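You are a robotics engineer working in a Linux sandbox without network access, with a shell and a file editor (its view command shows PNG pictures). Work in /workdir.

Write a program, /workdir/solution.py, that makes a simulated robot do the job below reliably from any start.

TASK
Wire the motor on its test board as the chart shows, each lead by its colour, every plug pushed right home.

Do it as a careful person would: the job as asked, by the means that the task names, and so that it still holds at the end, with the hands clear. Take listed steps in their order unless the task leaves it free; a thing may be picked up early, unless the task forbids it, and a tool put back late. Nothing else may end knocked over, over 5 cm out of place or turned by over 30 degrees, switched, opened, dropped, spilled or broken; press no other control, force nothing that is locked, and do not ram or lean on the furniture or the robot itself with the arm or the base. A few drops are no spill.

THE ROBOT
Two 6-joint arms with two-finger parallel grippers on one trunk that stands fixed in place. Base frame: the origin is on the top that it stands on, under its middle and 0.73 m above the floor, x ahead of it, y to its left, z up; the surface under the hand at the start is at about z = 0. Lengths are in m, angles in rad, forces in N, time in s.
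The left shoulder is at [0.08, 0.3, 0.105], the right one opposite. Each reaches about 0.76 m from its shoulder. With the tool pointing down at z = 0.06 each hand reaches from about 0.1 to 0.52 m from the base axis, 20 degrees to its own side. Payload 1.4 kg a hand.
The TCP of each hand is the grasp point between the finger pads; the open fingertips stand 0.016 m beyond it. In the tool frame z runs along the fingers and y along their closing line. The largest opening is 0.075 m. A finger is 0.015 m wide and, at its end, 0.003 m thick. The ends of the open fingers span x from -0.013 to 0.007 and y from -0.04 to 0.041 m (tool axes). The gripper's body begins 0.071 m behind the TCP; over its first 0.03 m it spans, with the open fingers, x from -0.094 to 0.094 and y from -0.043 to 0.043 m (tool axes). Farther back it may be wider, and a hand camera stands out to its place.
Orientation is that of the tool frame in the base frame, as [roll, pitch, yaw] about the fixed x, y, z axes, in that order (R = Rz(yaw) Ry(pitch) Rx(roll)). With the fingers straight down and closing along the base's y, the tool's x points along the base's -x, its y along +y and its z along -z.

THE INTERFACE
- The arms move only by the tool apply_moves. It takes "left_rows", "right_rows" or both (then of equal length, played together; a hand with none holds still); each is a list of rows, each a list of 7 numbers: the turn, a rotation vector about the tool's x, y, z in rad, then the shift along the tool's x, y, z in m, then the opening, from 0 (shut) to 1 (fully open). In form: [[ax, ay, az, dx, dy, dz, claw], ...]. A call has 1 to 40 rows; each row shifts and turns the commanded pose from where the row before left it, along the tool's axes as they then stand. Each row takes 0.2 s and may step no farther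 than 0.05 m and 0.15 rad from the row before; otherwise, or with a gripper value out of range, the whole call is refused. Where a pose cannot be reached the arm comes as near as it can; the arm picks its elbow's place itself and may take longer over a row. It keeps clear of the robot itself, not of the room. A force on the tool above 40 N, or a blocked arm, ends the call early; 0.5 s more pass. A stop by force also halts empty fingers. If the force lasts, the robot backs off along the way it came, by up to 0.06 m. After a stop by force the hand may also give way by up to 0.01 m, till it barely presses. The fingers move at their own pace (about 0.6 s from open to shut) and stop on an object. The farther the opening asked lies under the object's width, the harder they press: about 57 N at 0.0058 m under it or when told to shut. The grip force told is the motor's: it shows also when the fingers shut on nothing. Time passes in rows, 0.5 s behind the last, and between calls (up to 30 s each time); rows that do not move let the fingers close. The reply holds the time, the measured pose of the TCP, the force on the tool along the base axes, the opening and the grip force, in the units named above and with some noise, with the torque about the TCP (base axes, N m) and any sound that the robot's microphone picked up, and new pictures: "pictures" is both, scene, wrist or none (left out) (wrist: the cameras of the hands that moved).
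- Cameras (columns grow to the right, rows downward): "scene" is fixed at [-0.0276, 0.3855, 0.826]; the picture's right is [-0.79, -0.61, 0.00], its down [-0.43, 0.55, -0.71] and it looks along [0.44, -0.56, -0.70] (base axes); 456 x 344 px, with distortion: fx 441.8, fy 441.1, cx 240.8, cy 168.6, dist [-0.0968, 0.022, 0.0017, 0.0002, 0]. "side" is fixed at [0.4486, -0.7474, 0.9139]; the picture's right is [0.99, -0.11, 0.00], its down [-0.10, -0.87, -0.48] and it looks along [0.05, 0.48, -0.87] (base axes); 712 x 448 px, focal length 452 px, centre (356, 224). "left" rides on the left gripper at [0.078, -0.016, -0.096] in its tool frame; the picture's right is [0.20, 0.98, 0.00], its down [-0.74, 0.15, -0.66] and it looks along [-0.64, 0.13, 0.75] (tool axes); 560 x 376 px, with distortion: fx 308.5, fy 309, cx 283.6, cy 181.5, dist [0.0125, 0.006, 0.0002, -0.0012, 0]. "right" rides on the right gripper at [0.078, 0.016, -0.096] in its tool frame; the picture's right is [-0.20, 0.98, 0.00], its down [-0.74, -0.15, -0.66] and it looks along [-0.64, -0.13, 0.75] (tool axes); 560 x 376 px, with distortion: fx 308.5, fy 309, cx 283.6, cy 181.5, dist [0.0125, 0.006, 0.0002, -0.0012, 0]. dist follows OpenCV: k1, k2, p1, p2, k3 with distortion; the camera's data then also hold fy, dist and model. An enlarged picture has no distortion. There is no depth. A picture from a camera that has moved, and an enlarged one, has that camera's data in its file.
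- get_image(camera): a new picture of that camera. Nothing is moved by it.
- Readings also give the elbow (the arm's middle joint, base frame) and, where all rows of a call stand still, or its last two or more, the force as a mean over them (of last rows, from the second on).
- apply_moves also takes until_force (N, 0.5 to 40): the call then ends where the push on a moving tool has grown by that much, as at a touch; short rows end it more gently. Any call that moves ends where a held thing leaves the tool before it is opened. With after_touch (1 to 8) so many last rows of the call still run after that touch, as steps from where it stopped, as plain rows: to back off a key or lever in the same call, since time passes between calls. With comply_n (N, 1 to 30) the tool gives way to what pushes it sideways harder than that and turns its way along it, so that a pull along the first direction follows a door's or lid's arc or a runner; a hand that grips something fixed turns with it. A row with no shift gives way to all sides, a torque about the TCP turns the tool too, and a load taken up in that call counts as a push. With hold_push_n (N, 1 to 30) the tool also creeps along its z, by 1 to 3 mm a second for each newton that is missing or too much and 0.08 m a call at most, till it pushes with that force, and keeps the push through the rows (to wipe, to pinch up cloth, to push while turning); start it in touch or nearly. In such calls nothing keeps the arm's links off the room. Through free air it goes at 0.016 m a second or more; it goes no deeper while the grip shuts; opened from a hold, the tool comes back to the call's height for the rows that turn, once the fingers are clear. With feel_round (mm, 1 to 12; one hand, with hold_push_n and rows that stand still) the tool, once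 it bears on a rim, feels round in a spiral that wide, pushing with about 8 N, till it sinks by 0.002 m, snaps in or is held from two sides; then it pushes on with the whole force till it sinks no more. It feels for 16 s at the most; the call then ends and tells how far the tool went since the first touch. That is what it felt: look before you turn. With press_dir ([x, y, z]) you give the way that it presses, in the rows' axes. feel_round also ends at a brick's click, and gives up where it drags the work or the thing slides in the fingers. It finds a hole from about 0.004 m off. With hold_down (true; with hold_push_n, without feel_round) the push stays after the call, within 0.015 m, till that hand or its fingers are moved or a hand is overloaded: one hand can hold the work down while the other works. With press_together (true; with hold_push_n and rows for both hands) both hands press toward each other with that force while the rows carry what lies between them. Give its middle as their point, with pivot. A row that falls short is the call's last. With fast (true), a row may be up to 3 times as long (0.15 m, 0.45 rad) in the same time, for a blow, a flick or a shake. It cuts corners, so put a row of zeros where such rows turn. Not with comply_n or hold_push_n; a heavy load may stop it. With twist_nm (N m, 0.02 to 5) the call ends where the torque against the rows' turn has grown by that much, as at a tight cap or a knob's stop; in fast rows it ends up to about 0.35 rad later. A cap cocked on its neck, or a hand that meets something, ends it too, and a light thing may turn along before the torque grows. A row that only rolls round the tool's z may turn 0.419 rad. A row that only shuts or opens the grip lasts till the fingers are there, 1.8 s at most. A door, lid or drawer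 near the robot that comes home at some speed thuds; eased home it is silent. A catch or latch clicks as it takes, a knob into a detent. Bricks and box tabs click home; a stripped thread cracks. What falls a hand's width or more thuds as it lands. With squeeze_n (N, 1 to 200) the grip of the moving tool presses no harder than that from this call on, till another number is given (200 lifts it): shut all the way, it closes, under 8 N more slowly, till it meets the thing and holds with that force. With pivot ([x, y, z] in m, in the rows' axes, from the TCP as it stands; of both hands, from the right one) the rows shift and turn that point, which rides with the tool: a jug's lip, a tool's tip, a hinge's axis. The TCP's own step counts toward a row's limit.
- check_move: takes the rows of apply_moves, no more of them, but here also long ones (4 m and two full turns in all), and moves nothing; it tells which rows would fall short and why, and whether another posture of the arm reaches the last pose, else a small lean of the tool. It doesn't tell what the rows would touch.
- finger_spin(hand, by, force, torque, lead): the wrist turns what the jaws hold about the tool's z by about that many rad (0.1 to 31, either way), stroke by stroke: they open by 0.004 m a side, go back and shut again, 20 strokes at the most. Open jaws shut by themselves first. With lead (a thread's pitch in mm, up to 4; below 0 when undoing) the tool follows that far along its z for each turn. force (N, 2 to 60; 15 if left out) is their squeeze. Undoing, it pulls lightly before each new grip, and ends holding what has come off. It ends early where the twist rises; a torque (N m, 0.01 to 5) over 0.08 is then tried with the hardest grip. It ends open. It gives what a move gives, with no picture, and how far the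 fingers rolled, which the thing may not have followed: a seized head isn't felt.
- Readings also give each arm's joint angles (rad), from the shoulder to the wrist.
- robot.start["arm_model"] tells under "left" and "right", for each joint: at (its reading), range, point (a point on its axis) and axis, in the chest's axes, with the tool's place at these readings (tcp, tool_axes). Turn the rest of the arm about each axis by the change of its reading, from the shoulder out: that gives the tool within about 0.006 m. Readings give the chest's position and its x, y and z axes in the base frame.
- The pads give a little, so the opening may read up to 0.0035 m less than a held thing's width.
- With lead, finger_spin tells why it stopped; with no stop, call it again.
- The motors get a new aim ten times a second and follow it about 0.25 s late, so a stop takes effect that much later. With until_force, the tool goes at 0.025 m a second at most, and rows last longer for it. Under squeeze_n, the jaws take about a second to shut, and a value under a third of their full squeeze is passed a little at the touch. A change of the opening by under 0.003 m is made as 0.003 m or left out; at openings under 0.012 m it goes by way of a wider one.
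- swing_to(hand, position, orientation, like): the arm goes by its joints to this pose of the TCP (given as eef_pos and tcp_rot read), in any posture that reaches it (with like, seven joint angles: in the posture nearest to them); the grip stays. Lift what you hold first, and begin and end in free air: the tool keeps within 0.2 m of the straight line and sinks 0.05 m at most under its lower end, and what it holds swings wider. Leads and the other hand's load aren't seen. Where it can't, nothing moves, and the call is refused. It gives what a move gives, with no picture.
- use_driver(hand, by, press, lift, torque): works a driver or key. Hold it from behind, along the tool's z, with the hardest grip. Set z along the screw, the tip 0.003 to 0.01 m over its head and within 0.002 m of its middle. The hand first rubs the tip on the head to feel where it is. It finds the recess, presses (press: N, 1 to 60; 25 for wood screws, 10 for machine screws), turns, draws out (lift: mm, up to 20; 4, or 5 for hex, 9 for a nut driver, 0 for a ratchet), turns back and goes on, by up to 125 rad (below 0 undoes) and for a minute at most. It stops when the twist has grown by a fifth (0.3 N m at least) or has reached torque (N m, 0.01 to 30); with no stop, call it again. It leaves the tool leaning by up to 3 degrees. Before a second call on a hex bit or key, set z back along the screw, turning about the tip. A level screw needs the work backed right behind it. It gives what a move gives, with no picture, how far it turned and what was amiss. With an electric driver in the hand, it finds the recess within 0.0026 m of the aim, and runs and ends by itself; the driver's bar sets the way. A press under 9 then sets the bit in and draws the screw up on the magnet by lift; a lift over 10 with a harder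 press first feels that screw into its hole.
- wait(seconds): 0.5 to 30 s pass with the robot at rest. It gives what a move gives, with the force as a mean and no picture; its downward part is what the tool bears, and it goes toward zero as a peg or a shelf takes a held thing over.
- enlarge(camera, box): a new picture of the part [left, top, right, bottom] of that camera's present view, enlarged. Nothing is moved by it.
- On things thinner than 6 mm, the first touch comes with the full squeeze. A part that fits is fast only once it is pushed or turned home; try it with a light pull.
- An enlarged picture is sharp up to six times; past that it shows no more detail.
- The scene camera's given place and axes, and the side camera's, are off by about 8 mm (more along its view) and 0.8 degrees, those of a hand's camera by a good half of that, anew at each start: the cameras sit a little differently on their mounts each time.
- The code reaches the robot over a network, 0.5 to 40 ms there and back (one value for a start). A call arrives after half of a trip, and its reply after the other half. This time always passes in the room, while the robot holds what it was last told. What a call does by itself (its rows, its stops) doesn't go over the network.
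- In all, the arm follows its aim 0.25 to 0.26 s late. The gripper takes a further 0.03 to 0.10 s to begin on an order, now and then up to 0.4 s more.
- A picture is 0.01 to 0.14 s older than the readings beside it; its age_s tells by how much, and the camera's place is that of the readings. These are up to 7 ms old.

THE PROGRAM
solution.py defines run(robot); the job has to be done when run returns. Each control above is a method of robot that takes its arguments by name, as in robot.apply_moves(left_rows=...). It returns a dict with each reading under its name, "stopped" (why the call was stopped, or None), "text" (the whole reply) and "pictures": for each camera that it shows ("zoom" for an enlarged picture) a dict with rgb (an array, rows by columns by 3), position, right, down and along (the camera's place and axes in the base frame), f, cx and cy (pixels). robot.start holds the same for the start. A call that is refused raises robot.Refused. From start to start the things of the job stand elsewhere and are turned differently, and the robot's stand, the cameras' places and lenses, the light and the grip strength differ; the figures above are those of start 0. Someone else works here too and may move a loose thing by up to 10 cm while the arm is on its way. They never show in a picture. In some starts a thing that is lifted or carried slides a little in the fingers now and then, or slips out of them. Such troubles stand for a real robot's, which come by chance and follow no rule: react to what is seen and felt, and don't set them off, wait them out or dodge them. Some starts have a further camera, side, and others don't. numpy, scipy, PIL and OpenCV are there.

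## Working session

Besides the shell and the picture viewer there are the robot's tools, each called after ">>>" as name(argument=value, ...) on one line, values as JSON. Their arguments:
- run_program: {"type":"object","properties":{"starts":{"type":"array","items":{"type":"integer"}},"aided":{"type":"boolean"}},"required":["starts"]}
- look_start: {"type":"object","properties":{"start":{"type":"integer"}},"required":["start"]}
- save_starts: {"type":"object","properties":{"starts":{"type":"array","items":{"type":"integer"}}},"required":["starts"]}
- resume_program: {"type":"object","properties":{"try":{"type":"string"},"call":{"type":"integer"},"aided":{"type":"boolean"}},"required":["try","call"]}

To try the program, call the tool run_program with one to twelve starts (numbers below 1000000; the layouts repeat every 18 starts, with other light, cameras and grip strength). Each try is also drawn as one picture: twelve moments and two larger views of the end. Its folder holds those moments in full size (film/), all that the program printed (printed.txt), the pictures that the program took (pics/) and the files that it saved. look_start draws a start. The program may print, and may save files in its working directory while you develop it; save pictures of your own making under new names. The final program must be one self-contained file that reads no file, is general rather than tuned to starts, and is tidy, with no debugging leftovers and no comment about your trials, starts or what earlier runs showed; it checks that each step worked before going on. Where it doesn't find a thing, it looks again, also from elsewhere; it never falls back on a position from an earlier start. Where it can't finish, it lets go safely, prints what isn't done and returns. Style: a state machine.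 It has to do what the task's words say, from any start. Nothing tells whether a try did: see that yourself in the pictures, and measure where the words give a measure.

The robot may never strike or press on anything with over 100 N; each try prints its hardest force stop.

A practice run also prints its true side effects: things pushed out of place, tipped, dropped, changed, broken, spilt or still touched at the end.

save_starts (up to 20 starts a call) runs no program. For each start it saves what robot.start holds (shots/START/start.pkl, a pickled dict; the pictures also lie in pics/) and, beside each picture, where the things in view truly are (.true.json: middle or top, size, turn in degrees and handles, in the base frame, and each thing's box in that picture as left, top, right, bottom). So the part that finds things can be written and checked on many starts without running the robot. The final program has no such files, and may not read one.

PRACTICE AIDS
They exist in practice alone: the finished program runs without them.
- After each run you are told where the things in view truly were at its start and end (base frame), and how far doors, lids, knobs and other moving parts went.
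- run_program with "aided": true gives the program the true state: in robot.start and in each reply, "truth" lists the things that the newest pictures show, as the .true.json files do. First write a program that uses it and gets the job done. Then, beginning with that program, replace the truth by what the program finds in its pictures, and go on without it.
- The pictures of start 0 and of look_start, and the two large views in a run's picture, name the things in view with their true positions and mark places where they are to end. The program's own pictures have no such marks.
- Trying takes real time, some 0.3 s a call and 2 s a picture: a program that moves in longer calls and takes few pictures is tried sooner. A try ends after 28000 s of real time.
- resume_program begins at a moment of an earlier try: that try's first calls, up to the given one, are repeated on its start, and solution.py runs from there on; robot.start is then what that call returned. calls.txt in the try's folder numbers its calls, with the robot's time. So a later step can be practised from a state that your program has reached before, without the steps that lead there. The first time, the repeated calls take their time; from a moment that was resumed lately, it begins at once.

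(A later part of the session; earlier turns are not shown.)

View /workdir/w/a.png

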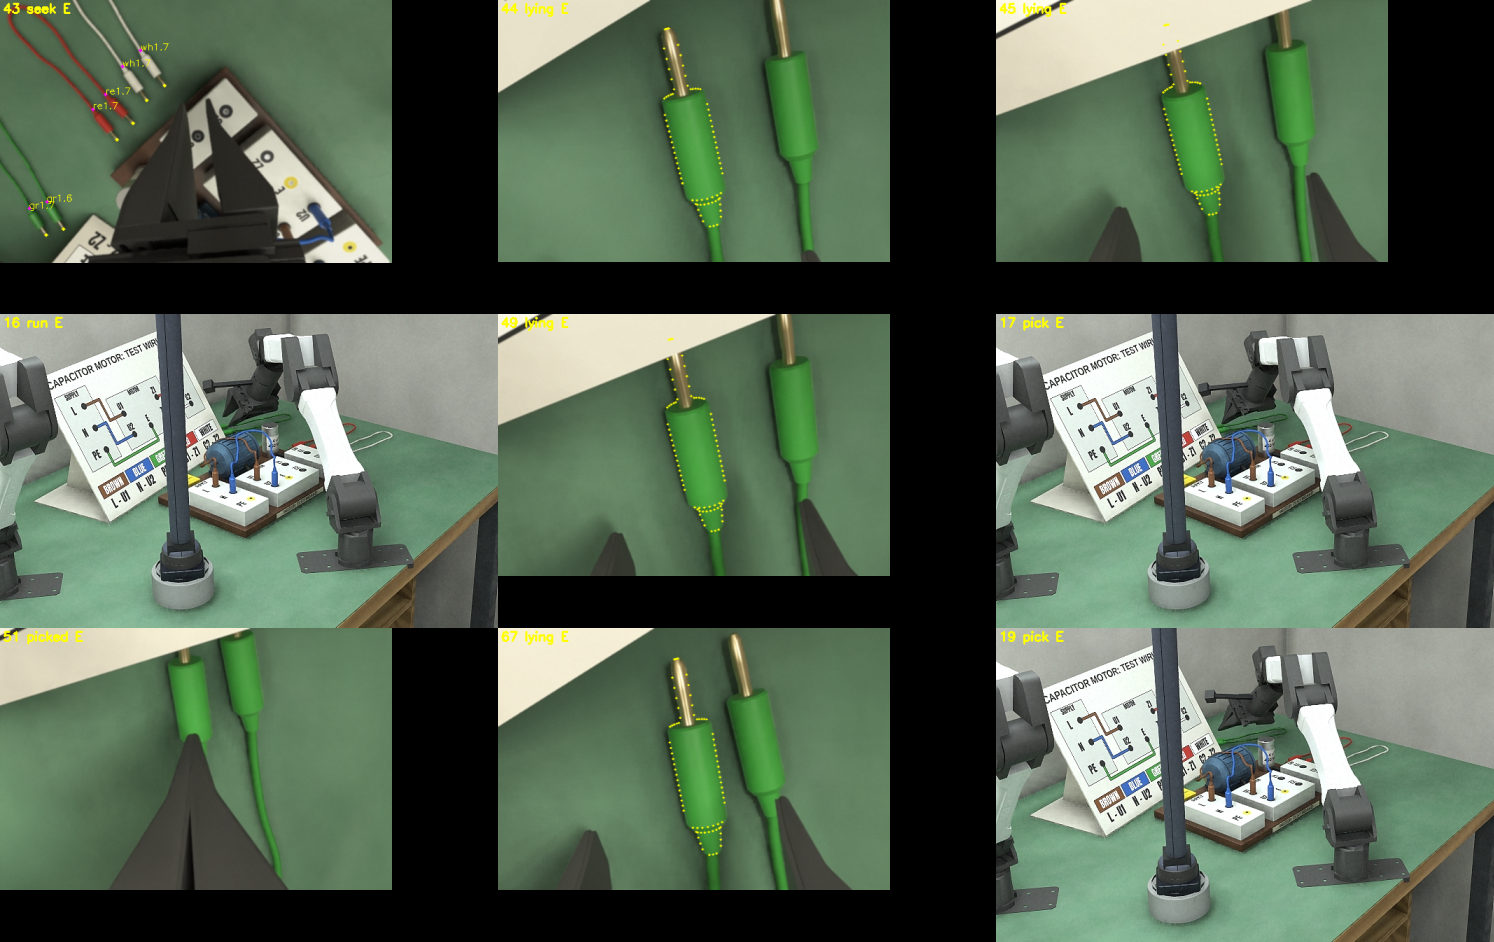

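```bash
cd /workdir; wc -l s/*; ls runs | tail -5; cat w/mk.sh; cat w/o.py; cat s/e_arm*
```

```text
   113 s/a_geo.py
    75 s/b_view.py
   144 s/c_board.py
    55 s/d_room.py
   313 s/e_arm.py
   102 s/f_calib.py
   218 s/g_plugs.py
   175 s/h_plans.py
   796 s/i_job.py
  1991 total
044_start28
044_start32
044_start35
045_start35
046_start35
#!/bin/bash
cd /workdir; cat s/*.py w/dev.py "$@" > solution.py
STOP=25;LIMIT=2600


# ----------------------------------------------------------------- the arm
class Trouble(Exception):
    """A step did not work out."""


class Stopped(Trouble):
    """The robot ended a move early."""


BASE_RADIUS, BASE_TOP = .06, .17
FULL_GAP, FINGERTIP = .075, np.array([.0055, .0018, .016])
MASSES = np.array([1.1, .7, .45, .37, .9])
SAG = np.array([0, .0035, .002, .007, .02, 0])
FRICTION = np.array([[-.004, -.018, -.014, -.011, -.013, -.011], [.005, .012, .01, .013, .013, .013]])
JERKINESS = np.array([.0012, .004, .003, .0025, .002, .002])
ROCKING = np.array([(0, 0, 0, np.cos(a), np.sin(a), 0) for a in np.arange(12) * np.pi / 3])
SUBSETS = np.array([[k >> j & 1 for j in range(6)] for k in range(1, 64)], bool)


def weight_torques(q):
    T, P, axes = chain(np.zeros(3), q)
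    centres = np.array([(P[1] + P[2]) / 2, .3 * P[2] + .7 * P[3], (P[3] + P[4]) / 2, P[4], ap(T, [-.04, 0, -.11])])
    borne = np.triu(np.ones((6, 5)), -1) * MASSES * 9.8
    levers = borne @ centres - borne.sum(1)[:, None] * P
    return axes[:, 1] * levers[:, 0] - axes[:, 0] * levers[:, 1]


def explore(ends, clear):
    """A way between two sets of joint angles, from two trees of `clear` steps that grow toward each other; or None."""
    def nearest(tree, q):
        return min(tree, key=lambda way: np.linalg.norm(way[-1] - q))

    rng, trees = np.random.default_rng(0), [[[q]] for q in ends]
    low, high = np.maximum(np.minimum(*ends) - .6, [*Q_LOW[:2], ELBOW_STRAIGHT, *Q_LOW[3:]]), np.minimum(np.maximum(*ends) + .6, Q_HIGH)
    for k in range(1200):
        aim = rng.uniform(low + .1, high - .1)
        way = nearest(trees[k % 2], aim)
        q = way[-1] + unit(aim - way[-1]) * min(np.linalg.norm(aim - way[-1]), rng.uniform(.1, .5))
        if clear(way[-1], q):
            trees[k % 2].append([*way, q])
            back = nearest(trees[1 - k % 2], q)
            if clear(q, back[-1]):
                way = [*way, q, *back[::-1]][::1 - 2 * (k % 2)]
                for i in range(len(way)):
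                    del way[i + 1:max((j for j in range(i + 2, len(way)) if clear(way[i], way[j])), default=0)]
                return way
    return None


class Arm:
    """One arm. Its q and T are the true ones as far as calibration knows them; `read` and `aim` are the motors'."""

    def __init__(self, robot, hand):
        self.robot, self.hand = robot, hand
        self.base = np.array([.06, .3 if hand == 'left' else -.3, 0.])
        self.offset, self.sag, self.lag, self.spring = np.zeros(6), SAG, FRICTION.copy(), np.zeros(6)
        self.note(robot.start)
        self.lens = View(robot.start['pictures'][hand])
        self.given_mount = inv(self.read_pose) @ self.lens.T
        self.mount, self.aim, self.gap, self.load = self.given_mount, None, self.span, np.zeros((0, 4))
        self.screen(self.lens, .015, .006)

    def note(self, reply):
        self.reply = reply
        self.read_pose = frame(Rot.from_euler('xyz', reply[self.hand + '_tcp_rot']).as_matrix(), reply[self.hand + '_eef_pos'])
        self.read = solve(self.base, self.read_pose)[0]
        self.span, self.squeeze = reply[self.hand + '_finger_gap'], reply[self.hand + '_gripper_force']

    def error(self, q):
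        return self.offset + self.sag * weight_torques(q)

    @property
    def q(self):
        return self.read + self.error(self.read + self.offset)

    @property
    def T(self):
        return self.pose(self.q)

    def pose(self, q):
        return chain(self.base, q)[0]

    def reach(self, T, margin=.04):
        """Joint angles for a tool pose, or None."""
        q = solve(self.base, T)[0]
        motors = q - self.error(q) if q[2] > ELBOW_STRAIGHT else q + 9
        return q if min((motors - Q_LOW).min(), (Q_HIGH - motors).min()) > margin else None

    def lean(self, T, point=np.zeros(3)):
        """Joint angles that bring a point of the tool where T has it, leaning outward as little as need be."""
        at = ap(T, point)
        for tilt in rad(np.arange(0, 110, 3)):
            R = rotv(heading(bearing(at - self.base) - np.pi / 2) * tilt) @ T[:3, :3]
            q = self.reach(frame(R, at - R @ point))
            if q is not None and abs(wrap(q[0] - bearing(at - self.base))) < 1.2:
                return q
        return None

    @property
    def eye(self):
        return ap(self.T, self.mount[:3, 3])

    def sees(self, at):
        return self.lens.holds(self.lens.project(ap(inv(self.mount), at)), -20)

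    def look(self, at=None, width=.09):
        """A picture of the hand's camera, enlarged round the point `at` of the tool if one is given."""
        if at is None:
            view = View(self.robot.get_image(camera=self.hand)['pictures'][self.hand])
        else:
            if not self.sees(at):
                raise Trouble('what is to be looked at is out of sight')
            P = ap(inv(self.mount), at)
            half = self.lens.size / self.lens.size[0] * self.lens.f[0] * width / P[2] / 2
            half *= min(1, (self.lens.size / half).min() / 2)
            middle = np.clip(self.lens.project(P), half, self.lens.size - half)
            view = View(self.robot.enlarge(camera=self.hand, box=np.r_[middle - half, middle + half].astype(int).tolist())['pictures']['zoom'])
        view.T = self.T @ self.mount
        self.screen(view, self.span)
        return view

    def screen(self, view, gap, margin=0.):
        """Blank the hand in a picture of its own camera."""
        balls = np.r_[fingers(gap), PALM[:6]] + [0, 0, 0, margin]
        balls[:, :3] = ap(inv(self.mount), balls[:, :3])
        view.hide([balls[:-6:2], balls[1:-6:2], balls[-6:]])

    # ---- motion
    def anchor(self):
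        """Make the commanded pose the one that the arm has now."""
        self.aim, self.spring = self.read.copy(), np.zeros(6)
        place, turn = self.read_pose[:3, 3], Rot.from_matrix(self.read_pose[:3, :3]).as_euler('xyz')
        with suppress(self.robot.Refused):
            self.note(self.robot.swing_to(hand=self.hand, position=place.tolist(), orientation=turn.tolist()))

    def send(self, aims, pace=1., rest=2, **options):
        """Command the motors through these joint angles."""
        if self.aim is None:
            self.anchor()
        rows, claw = [], float(np.clip(self.gap / FULL_GAP, 0, 1))
        for aim in np.clip(np.reshape(aims, (-1, 6)), Q_LOW + .002, Q_HIGH - .002):
            count = 1
            while True:
                poses = [self.pose(q) for q in np.linspace(self.aim, aim, count + 1)]
                steps = np.array([[*logr(d[:3, :3]), *d[:3, 3], claw] for d in (inv(a) @ b for a, b in zip(poses, poses[1:]))])
                excess = max(np.linalg.norm(steps[:, :3], axis=1).max() / .12, np.linalg.norm(steps[:, 3:6], axis=1).max() / .035) / pace
                if excess <= 1:
                    break
                count = max(count + 1, int(count * excess))
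            rows, self.aim = rows + steps.tolist(), aim
        rows += [[0.] * 6 + [claw]] * rest
        heard, astray = '', False
        for i in range(0, len(rows), 40):
            call = {self.hand + '_rows': rows[i:i + 40]}
            try:
                astray |= len(aims) > 0 and 'fall short' in self.robot.check_move(**call)['text']
                if astray: P('  why', self.robot.check_move(**call)['text'][:200])  #D
                self.note(self.robot.apply_moves(**call, **options))
            except self.robot.Refused as why:
                self.aim = None
                raise Trouble(f'a move was refused: {why}')
            heard += self.reply['text']
            if self.reply['stopped']:
                self.aim = None
                raise Stopped(f'a move was stopped: {self.reply["stopped"]}')
        if astray:
            P('  ASTRAY', self.robot.calls)  #D
            self.aim = None
        return heard

    def bend(self, q, point, force):
        """How far the motors' aim must lie ahead for a point of the tool to push with a force."""
        T, places, axes = chain(self.base, q)
        return np.cross(axes, ap(T, point) - places) @ force / STIFFNESS

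    def follow(self, way, push=None, point=np.zeros(3), **options):
        """Go through joint angles, with each motor's aim ahead by as much as its friction holds it back.

        `push` gives for each of them a force that the arm's springs are to put on `point` of the tool."""
        if self.aim is None:
            self.anchor()
        start = at = self.read
        aims, lead, sense = [], self.aim - at - self.spring, np.zeros(6)
        lead = np.clip(lead, self.lag[0] - .015, self.lag[1] + .015)
        for q, force in zip(way, np.broadcast_to(np.zeros(3) if push is None else push, (len(way), 3))):
            step = q - self.error(q) - at
            sense = np.where(np.abs(step) > .001, np.sign(step), sense)
            ahead = np.where(sense > 0, self.lag[1], np.where(sense < 0, self.lag[0], lead))
            ahead = np.where((np.abs(step) < .015) & (sense * lead > sense * ahead), lead, ahead)
            aims += [at + ahead + self.spring] * bool(np.abs(ahead - lead).max() > .01)
            self.spring = self.bend(q, point, force)
            at, lead = at + step, ahead
            aims.append(at + lead + self.spring)
        heard = self.send(aims, **options)
        if push is None and self.aim is not None:
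            behind = self.aim - self.read
            if (behind < FRICTION[0] - .02).any() or (behind > FRICTION[1] + .02).any():
                self.aim = None
            else:
                behind = np.clip(behind, FRICTION - .012, FRICTION + .012)
                self.lag += .3 * (behind - self.lag) * [sense < 0, sense > 0] * (np.abs(self.read - start) > .01)
        return heard

    def push(self, point, force, rock=0.):
        """Put a force on a point of the tool that meets something firm, while the wrist rocks by an angle.

        A move that ends with the aim far ahead of the tool counts as blocked, so such a force is eased again at the end."""
        if self.aim is None:
            self.anchor()
        spring = self.bend(self.q, point, force)
        change, lead = spring - self.spring, np.clip(self.aim - self.read - self.spring, *self.lag)
        ahead = spring + self.sag * STIFFNESS * change + np.select([change < -.002, change > .002], self.lag, lead)
        kept = min((.045 if force[2] > 0 else .11) / np.linalg.norm((self.pose(self.read + ahead) - self.pose(self.read))[:3, 3]), 1)
        turns = rock * ROCKING if rock else np.zeros((6 if kept < 1 else 0, 6))
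        self.spring = kept * spring
        return self.send(self.read + np.r_[ahead + turns, [kept * ahead]], pace=.5)

    def miss(self, T, point, lever):
        now = self.T
        return np.r_[ap(T, point) - ap(now, point), lever * logr(T[:3, :3] @ now[:3, :3].T)]

    def settle(self, T, point, within=.001, lever=.04, upright=1., tries=8):
        """Bring a point of the tool where T has it, by those joints that can be trusted with the step."""
        weights = np.array([1, 1, upright, 1, 1, 1])
        for _ in range(tries):
            miss = weights * self.miss(T, point, lever)
            if np.linalg.norm(miss) < within:
                break
            now, places, axes = chain(self.base, self.q)
            J = weights[:, None] * np.r_[np.cross(axes, ap(now, point) - places).T, lever * axes.T]
            steps = np.linalg.pinv(J * SUBSETS[:, None], 1e-3) @ miss
            risk = ((steps @ J.T - miss) ** 2).sum(1) + SUBSETS @ (JERKINESS ** 2 * (J ** 2).sum(0))
            self.follow([self.q + steps[risk.argmin()]], rest=1)
        return np.linalg.norm(weights * self.miss(T, point, lever))

    def line(self, T, point=np.zeros(3), step=.015):
        """Joint angles along the straight way of a point of the tool to the pose T, as far as it is in reach."""
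        now = self.T
        a, b, turn = ap(now, point), ap(T, point), logr(T[:3, :3] @ now[:3, :3].T)
        way = [self.q]
        for t in np.linspace(0, 1, 2 + int(np.linalg.norm(b - a) / step + np.linalg.norm(turn) / .2))[1:]:
            R = rotv(t * turn) @ now[:3, :3]
            q = self.lean(frame(R, a + t * (b - a) - R @ point), point)
            if q is not None and np.abs(q - way[-1]).max() < .5:
                way.append(q)
        return way[1:]

    def grip(self, gap, force=200):
        self.gap = gap
        self.send([], rest=5, squeeze_n=force)

    # ---- keeping clear
    def balls(self, q, gap, laden=True):
        """Balls that stand for fingers, load, hand and links, and how many of them ride with the tool."""
        T, P, axes = chain(self.base, q)
        tool = np.r_[fingers(gap), self.load[:None if laden else 0], PALM, [(.087, self.mount[1, 3], -.106, .018)]]
        elbow = P[2] + rotv(axes[2] * (q[1] + q[2])) @ UP * FORE[1]
        links = np.r_[[P[4] + .07 * axes[4], P[4], P[3]], np.linspace(P[3], elbow, 5)[1:], np.linspace(P[2], P[1], 4)[:2]]
        return np.r_[np.c_[ap(T, tool[:, :3]), tool[:, 3]], np.c_[links, np.full(len(links), .042)]], len(tool)

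    def own_room(self, balls):
        """The least clearance of some balls from the arm's own base."""
        P = balls[:, :3] - self.base
        return (np.hypot(np.maximum(np.hypot(P[:, 0], P[:, 1]) - BASE_RADIUS, 0), np.maximum(P[:, 2] - BASE_TOP, 0)) - balls[:, 3]).min()

    def room(self, q, solids, gap=None, floor=0., laden=True):
        """The least clearance of the arm from the solids, the table and its own base. Fingertips may come down to `floor`."""
        balls, count = self.balls(q, max(self.gap, self.span) if gap is None else gap, laden)
        above = balls[:, 2] - np.where(np.arange(len(balls)) < 8, floor, 0)
        return min((np.minimum(distances(solids, balls[:, :3]), above) - balls[:, 3]).min(), self.own_room(balls[:count]))

    def route(self, goal, solids, margin=.015, floor=.01, leash=None):
        """A short way to the joint angles `goal` that keeps clear of the solids and within the `leash` (a place and a length)."""
        ends = [self.q, goal]
        least = [self.room(q, solids, floor=floor) - .003 for q in ends]
        spots = [self.pose(q)[:3, 3] for q in ends]
        slack = leash and max(leash[1], *np.linalg.norm(spots - leash[0], axis=1) + .015)

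        def clear(a, b, widening):
            for t in np.random.default_rng(0).permutation(np.linspace(0, 1, 3 + int(np.abs(b - a).max() / .035))):
                q = a + t * (b - a)
                at = self.pose(q)[:3, 3]
                need = min(margin, *(room + widening * np.linalg.norm(at - spot) for room, spot in zip(least, spots)))
                if self.room(q, solids, floor=floor) < need or leash and np.linalg.norm(at - leash[0]) > slack:
                    return False
            return True

        def length(way):
            marks = np.array([ap(self.pose(q), [(0, 0, 0), (.08, 0, -.1), (-.04, 0, -.2)]) for q in way])
            return np.linalg.norm(np.diff(marks, axis=0), axis=2).sum()

        def exits(q, widening):
            T = self.pose(q)
            home = unit((self.base - T[:3, 3]) * [1, 1, 0])
            stops = [self.lean(shifted(T, d * way)) for d in (.03, .07, .12, .18) for way in (UP, -T[:3, 2], UP + home)]
            stops += [self.lean(shifted(T, .1 * way + .05 * UP)) for way in (np.cross(UP, home), np.cross(home, UP), -home)]
            return [[]] + [[stop] for stop in stops if stop is not None and clear(q, stop, widening)]

        for widening in (.15, .02):
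            if clear(*ends, widening):
                return [goal]
            first, last = (exits(q, widening) for q in ends)
            folded = [[(ends[0][0] + goal[0]) / 2, -.4, .35, 1.1, 0, (ends[0][5] + goal[5]) / 2]]
            for way in sorted((np.array([ends[0], *a, *middle, *b, goal]) for a in first for b in last for middle in ([], folded)), key=length):
                if all(clear(a, b, widening) for a, b in zip(way, way[1:])):
                    return list(way[1:])
        for widening in (.05, 0, -.05):
            way = explore(ends, partial(clear, widening=widening))
            if way:
                return way[1:]
        raise Trouble('no clear way')
```

```bash
cd /workdir; cat s/h_plans*
```

```text
# ------------------------------------------------------------------- plans
GRIP_BACK, DEEP_GRIP, LEAD_REACH = .038, .033, .3
OPEN_TO_LOOK, OPEN_TO_PASS = .045, .028
WORK_ANGLE, STEEPEST_GRIP, UPRIGHT_ANGLE, WALL_HEIGHT = rad(29), rad(50), rad(12), .028
CAMERA_STALK = np.array([(.087, 0, -.106), (.06, 0, -.11)])


def held_plug(angle, ahead=GRIP_BACK):
    axis = np.array([np.sin(angle), 0, np.cos(angle)])
    return Plug(GRIP_POINT + ahead * axis, axis)


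def plug_balls(plug):
    return np.c_[plug.at(np.array([.003, .023, .033, .043])), [.003, .007, .007, .007]]


def plug_solid(plug):
    middle = plug.at(MIDDLE)
    return solid(flat(*middle[:2], bearing(plug.axis)), (-.02, .028, 0, 0), middle[2] + .004, rounding=.005)


def camera_pose(arm, target, side, tilt, distance):
    """The tool's pose that has `target` in the picture a little above the fingertips."""
    R = attitude(side, tilt)
    return frame(R, target - R @ (distance * unit([-.4, 0, .92]) + arm.mount[:3, 3]))


class Sight:
    """Spots that are to be seen, best from a `distance` and with the view at an `angle` to a `normal`, past some `screens`."""

    def __init__(self, spots, screens, distance, angle=0., normal=UP):
        self.spots, self.screens, self.distance, self.angle, self.normal = spots, np.array(screens), distance, angle, normal
        self.weights = np.ones(len(spots))

    def quality(self, arm, T, screened=True):
        """How well the hand's camera sees each spot when the tool has the pose T."""
        camera = T @ arm.mount
        uv, lines = arm.lens.project(ap(inv(camera), self.spots)), camera[:3, 3] - self.spots
        plain = arm.lens.holds(uv, 30) & ~np.isnan(arm.lens.sample(uv[None])[0, :, 0])
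        if screened:
            along = self.spots + np.multiply.outer(np.linspace(.06, .8, 15), lines)
            plain &= distances(self.screens, along.reshape(-1, 3)).reshape(15, -1).min(0) > 0
        far, askew = np.linalg.norm(lines, axis=1) / self.distance - 1, np.arccos(np.clip(unit(lines) @ self.normal, -1, 1)) - self.angle
        return plain * np.exp(-(far / .6) ** 2 - (askew / .9) ** 2)

    def vantage(self, arm, solids, used):
        """Joint angles for the look that shows the most, away from the eyes already `used`; None if there are none."""
        def worth(q, screened=True):
            T = arm.pose(q)
            apart = min([np.linalg.norm(ap(T, arm.mount[:3, 3]) - eye) for eye in used] + [.12])
            return self.weights @ self.quality(arm, T, screened) * (.04 + apart) / (12 + np.linalg.norm(q - arm.q))

        rng, options = np.random.default_rng(len(used)), []
        for spot in rng.choice(self.spots, 1500, p=self.weights / self.weights.sum()):
            target = spot + rng.normal(0, .12 * self.distance, 3)
            T = camera_pose(arm, target, bearing(arm.base - target) + rng.uniform(-2, 2), rng.uniform(-.7, .9), self.distance * rng.uniform(.7, 1.5))
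            options.append(arm.reach(T, .08) if T[2, 3] > .09 else None)
        options = sorted((q for q in options if q is not None), key=partial(worth, screened=False), reverse=True)
        return max(islice((q for q in options if arm.room(q, solids, OPEN_TO_LOOK) > .025), 20), key=worth, default=None)


class Grasp:
    """A way to take a lying plug: its pin toward the camera (+1) or away (-1), and the tool's skew, roll and tilt."""

    def __init__(self, way, skew, roll, tilt):
        self.way, self.skew, self.roll, self.tilt = way, rad(skew), rad(roll), rad(tilt)
        self.square = abs(roll) <= 15 and abs(skew) <= 12 and abs(tilt) <= 35
        self.cost = 1.5 * abs(roll) + .7 * abs(tilt + 5) + 1.2 * abs(skew) + 35 * (way < 0) + 15 * (tilt > 15) + 70 * (not self.square)
        self.gap = OPEN_TO_PASS + .03 * abs(self.skew)

    def pose(self, plug):
        along = bearing(plug.axis) + self.skew
        R = rotv(heading(along) * self.roll) @ attitude(along + np.pi * (self.way < 0), self.tilt)
        return frame(R, plug.at(GRIP_BACK) - R @ GRIP_POINT)


GRASPS = sorted((Grasp(way, skew, roll, tilt) for way in (1, -1) for skew in range(-36, 37, 12) for roll in range(-40, 41, 5)
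                 for tilt in range(-35, 46, 5)), key=lambda grasp: grasp.cost)


def plan_grasp(arm, plug, solids, failed=()):
    """The best way for this arm to take a lying plug, unlike the tool poses that have `failed`, and its cost; or None."""
    least, enough = (-.003, 0) if plug.at(GRIP_BACK)[2] > .02 else (.002, .009)
    best = (None, np.inf)
    for grasp in GRASPS:
        if grasp.cost >= best[1]:
            break
        T = grasp.pose(plug)
        q = arm.reach(T, .05)
        if q is not None and arm.reach(shifted(T, -.03 * T[:3, 2])) is not None:
            room = arm.room(q, solids, grasp.gap, -.02)
            alike = sum(np.linalg.norm(D[:3, 3]) < .02 and np.linalg.norm(logr(D[:3, :3])) < rad(20) for D in (inv(T) @ F for F in failed))
            if room > least:
                best = min(best, (grasp, grasp.cost + 12000 * max(enough - room, 0) + 30 * alike), key=lambda option: option[1])
    return best


class Rearing:
    """Turning a held plug about its tip, which rests at `spot` on a wall that lies ahead along `toward`.

    The plug's lean from the vertical goes from `lean` to UPRIGHT_ANGLE, the tool's tilt from `tilt` to `last_tilt`."""

    def __init__(self, spot, toward, held, angle, steepest):
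        self.spot, self.toward, self.last_tilt = spot, toward, angle - UPRIGHT_ANGLE
        self.length = (held.tip - GRIP_POINT) @ held.axis - PIN_RADIUS
        self.lean = min(grip_angle(held) - self.last_tilt, steepest)
        self.tilt = grip_angle(held) - self.lean

    def pose(self, lean, tilt):
        """The hand rises a little faster than the arc, so that the tip slides up the wall and does not jam."""
        R, rise = attitude(bearing(self.toward), tilt), .006 * (self.lean - lean)
        return frame(R, self.spot + rise * UP + self.length * (UP * np.cos(lean) - self.toward * np.sin(lean)) - R @ GRIP_POINT)

    def poses(self):
        return [self.pose(lean, self.tilt) for lean in (self.lean, min(self.lean, rad(35)))] + [self.pose(UPRIGHT_ANGLE, self.last_tilt)]


def hook_risk(T, cables):
    """How near the hand's camera comes to the cables, whose loops would catch on its stalk; 0 if it stays well away."""
    return max(1 - distances(cables, ap(T, CAMERA_STALK)).min() / .07, 0) ** 2


def plan_rearing(arm, held, angle, B, solids, cables, anchor):
    """The best place on a block's outer wall for rearing the held plug to a grip `angle`, in reach of the lead's `anchor`; or None."""
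    sites = [(x, y, turn) for x, turn, block in ((BLOCKS[0][0], 0, BLOCKS[0]), (BLOCKS[2][1], np.pi, BLOCKS[2]))
             for y in np.arange(block[2] + .016, block[3] - .015, .011)]
    sites += [(x, block[2], np.pi / 2) for block in BLOCKS for x in np.arange(block[0] + .016, block[1] - .015, .012)]
    options, here = [], arm.T[:3, 3]
    for x, y, turn in sites:
        spot = ap(B, [x, y, WALL_HEIGHT] - PIN_RADIUS * heading(turn))
        if anchor is not None and np.linalg.norm(spot - anchor) > LEAD_REACH - .05:
            continue
        zones = cables if anchor is None else np.r_[cables, [post(np.eye(4), anchor + .06 * unit(spot - anchor), .008, .16)]]
        for skew, steepest in product(rad([0, -13, 13, -26, 26]), rad([66, 72])):
            rearing = Rearing(spot, B[:3, :3] @ heading(turn + skew), held, angle, steepest)
            poses = rearing.poses()
            cost = .25 * np.linalg.norm(spot - here) + .6 * skew ** 2 + .3 * steepest + max(hook_risk(T, zones) for T in poses)
            cost += 1.5 * max(ap(inv(B) @ poses[-1], CAMERA_STALK[0])[1], -.085) + 3 * max(.24 - np.linalg.norm((poses[0][:3, 3] - arm.base)[:2]), 0)
            options.append((cost, rearing))
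    best = (np.inf, None)
    for cost, rearing in sorted(options, key=lambda option: option[0]):
        if cost > best[0]:
            break
        way = [arm.reach(T, .06) for T in rearing.poses()]
        if all(q is not None for q in way):
            room = min(arm.room(q, solids, laden=False) for q in way)
            if room > .001:
                best = min(best, (cost + 8 * max(.008 - room, 0), rearing), key=lambda option: option[0])
    return best[1]


def plugging_pose(held, hole, up, side):
    """The tool's pose that has the held plug along `up` with its tip at `hole`, and the camera toward the bearing `side`."""
    R = attitude(side, grip_angle(held))
    R = rotv(np.cross(R @ held.axis, -up)) @ R
    return frame(R, hole - R @ held.tip)


def plan_plugging(arm, held, hole, solids, cables):
    """The cost of putting the held plug into a socket, endless if it is held too much askew for that, and the camera's bearing."""
    best = (np.inf, None)
    for turn in rad(np.arange(-100, 101, 10)):
        side = bearing(arm.base - hole) + turn
        poses = [plugging_pose(held, hole + height * UP, UP, side) for height in (.03, -PIN_LENGTH)]
        way = [arm.reach(T, margin) for T, margin in zip(poses, (.04, .07))]
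        if all(q is not None for q in way):
            bend = arm.bend(way[1], held.tip, -28 * UP)
            balls, count = arm.balls(way[1] + bend, 0)
            room = min(arm.room(way[1], solids, OPEN_TO_PASS, laden=False), arm.own_room(balls[:count]))
            cost = .7 * abs(turn) + 100 * max(.015 - room, 0) + 2 * np.linalg.norm(bend[3:]) + 4 * hook_risk(poses[1], cables)
            if room > .001 and cost < best[0] and (Q_LOW < way[1] + bend).all() and (way[1] + bend < Q_HIGH).all():
                best = (cost, side)
    return best
```

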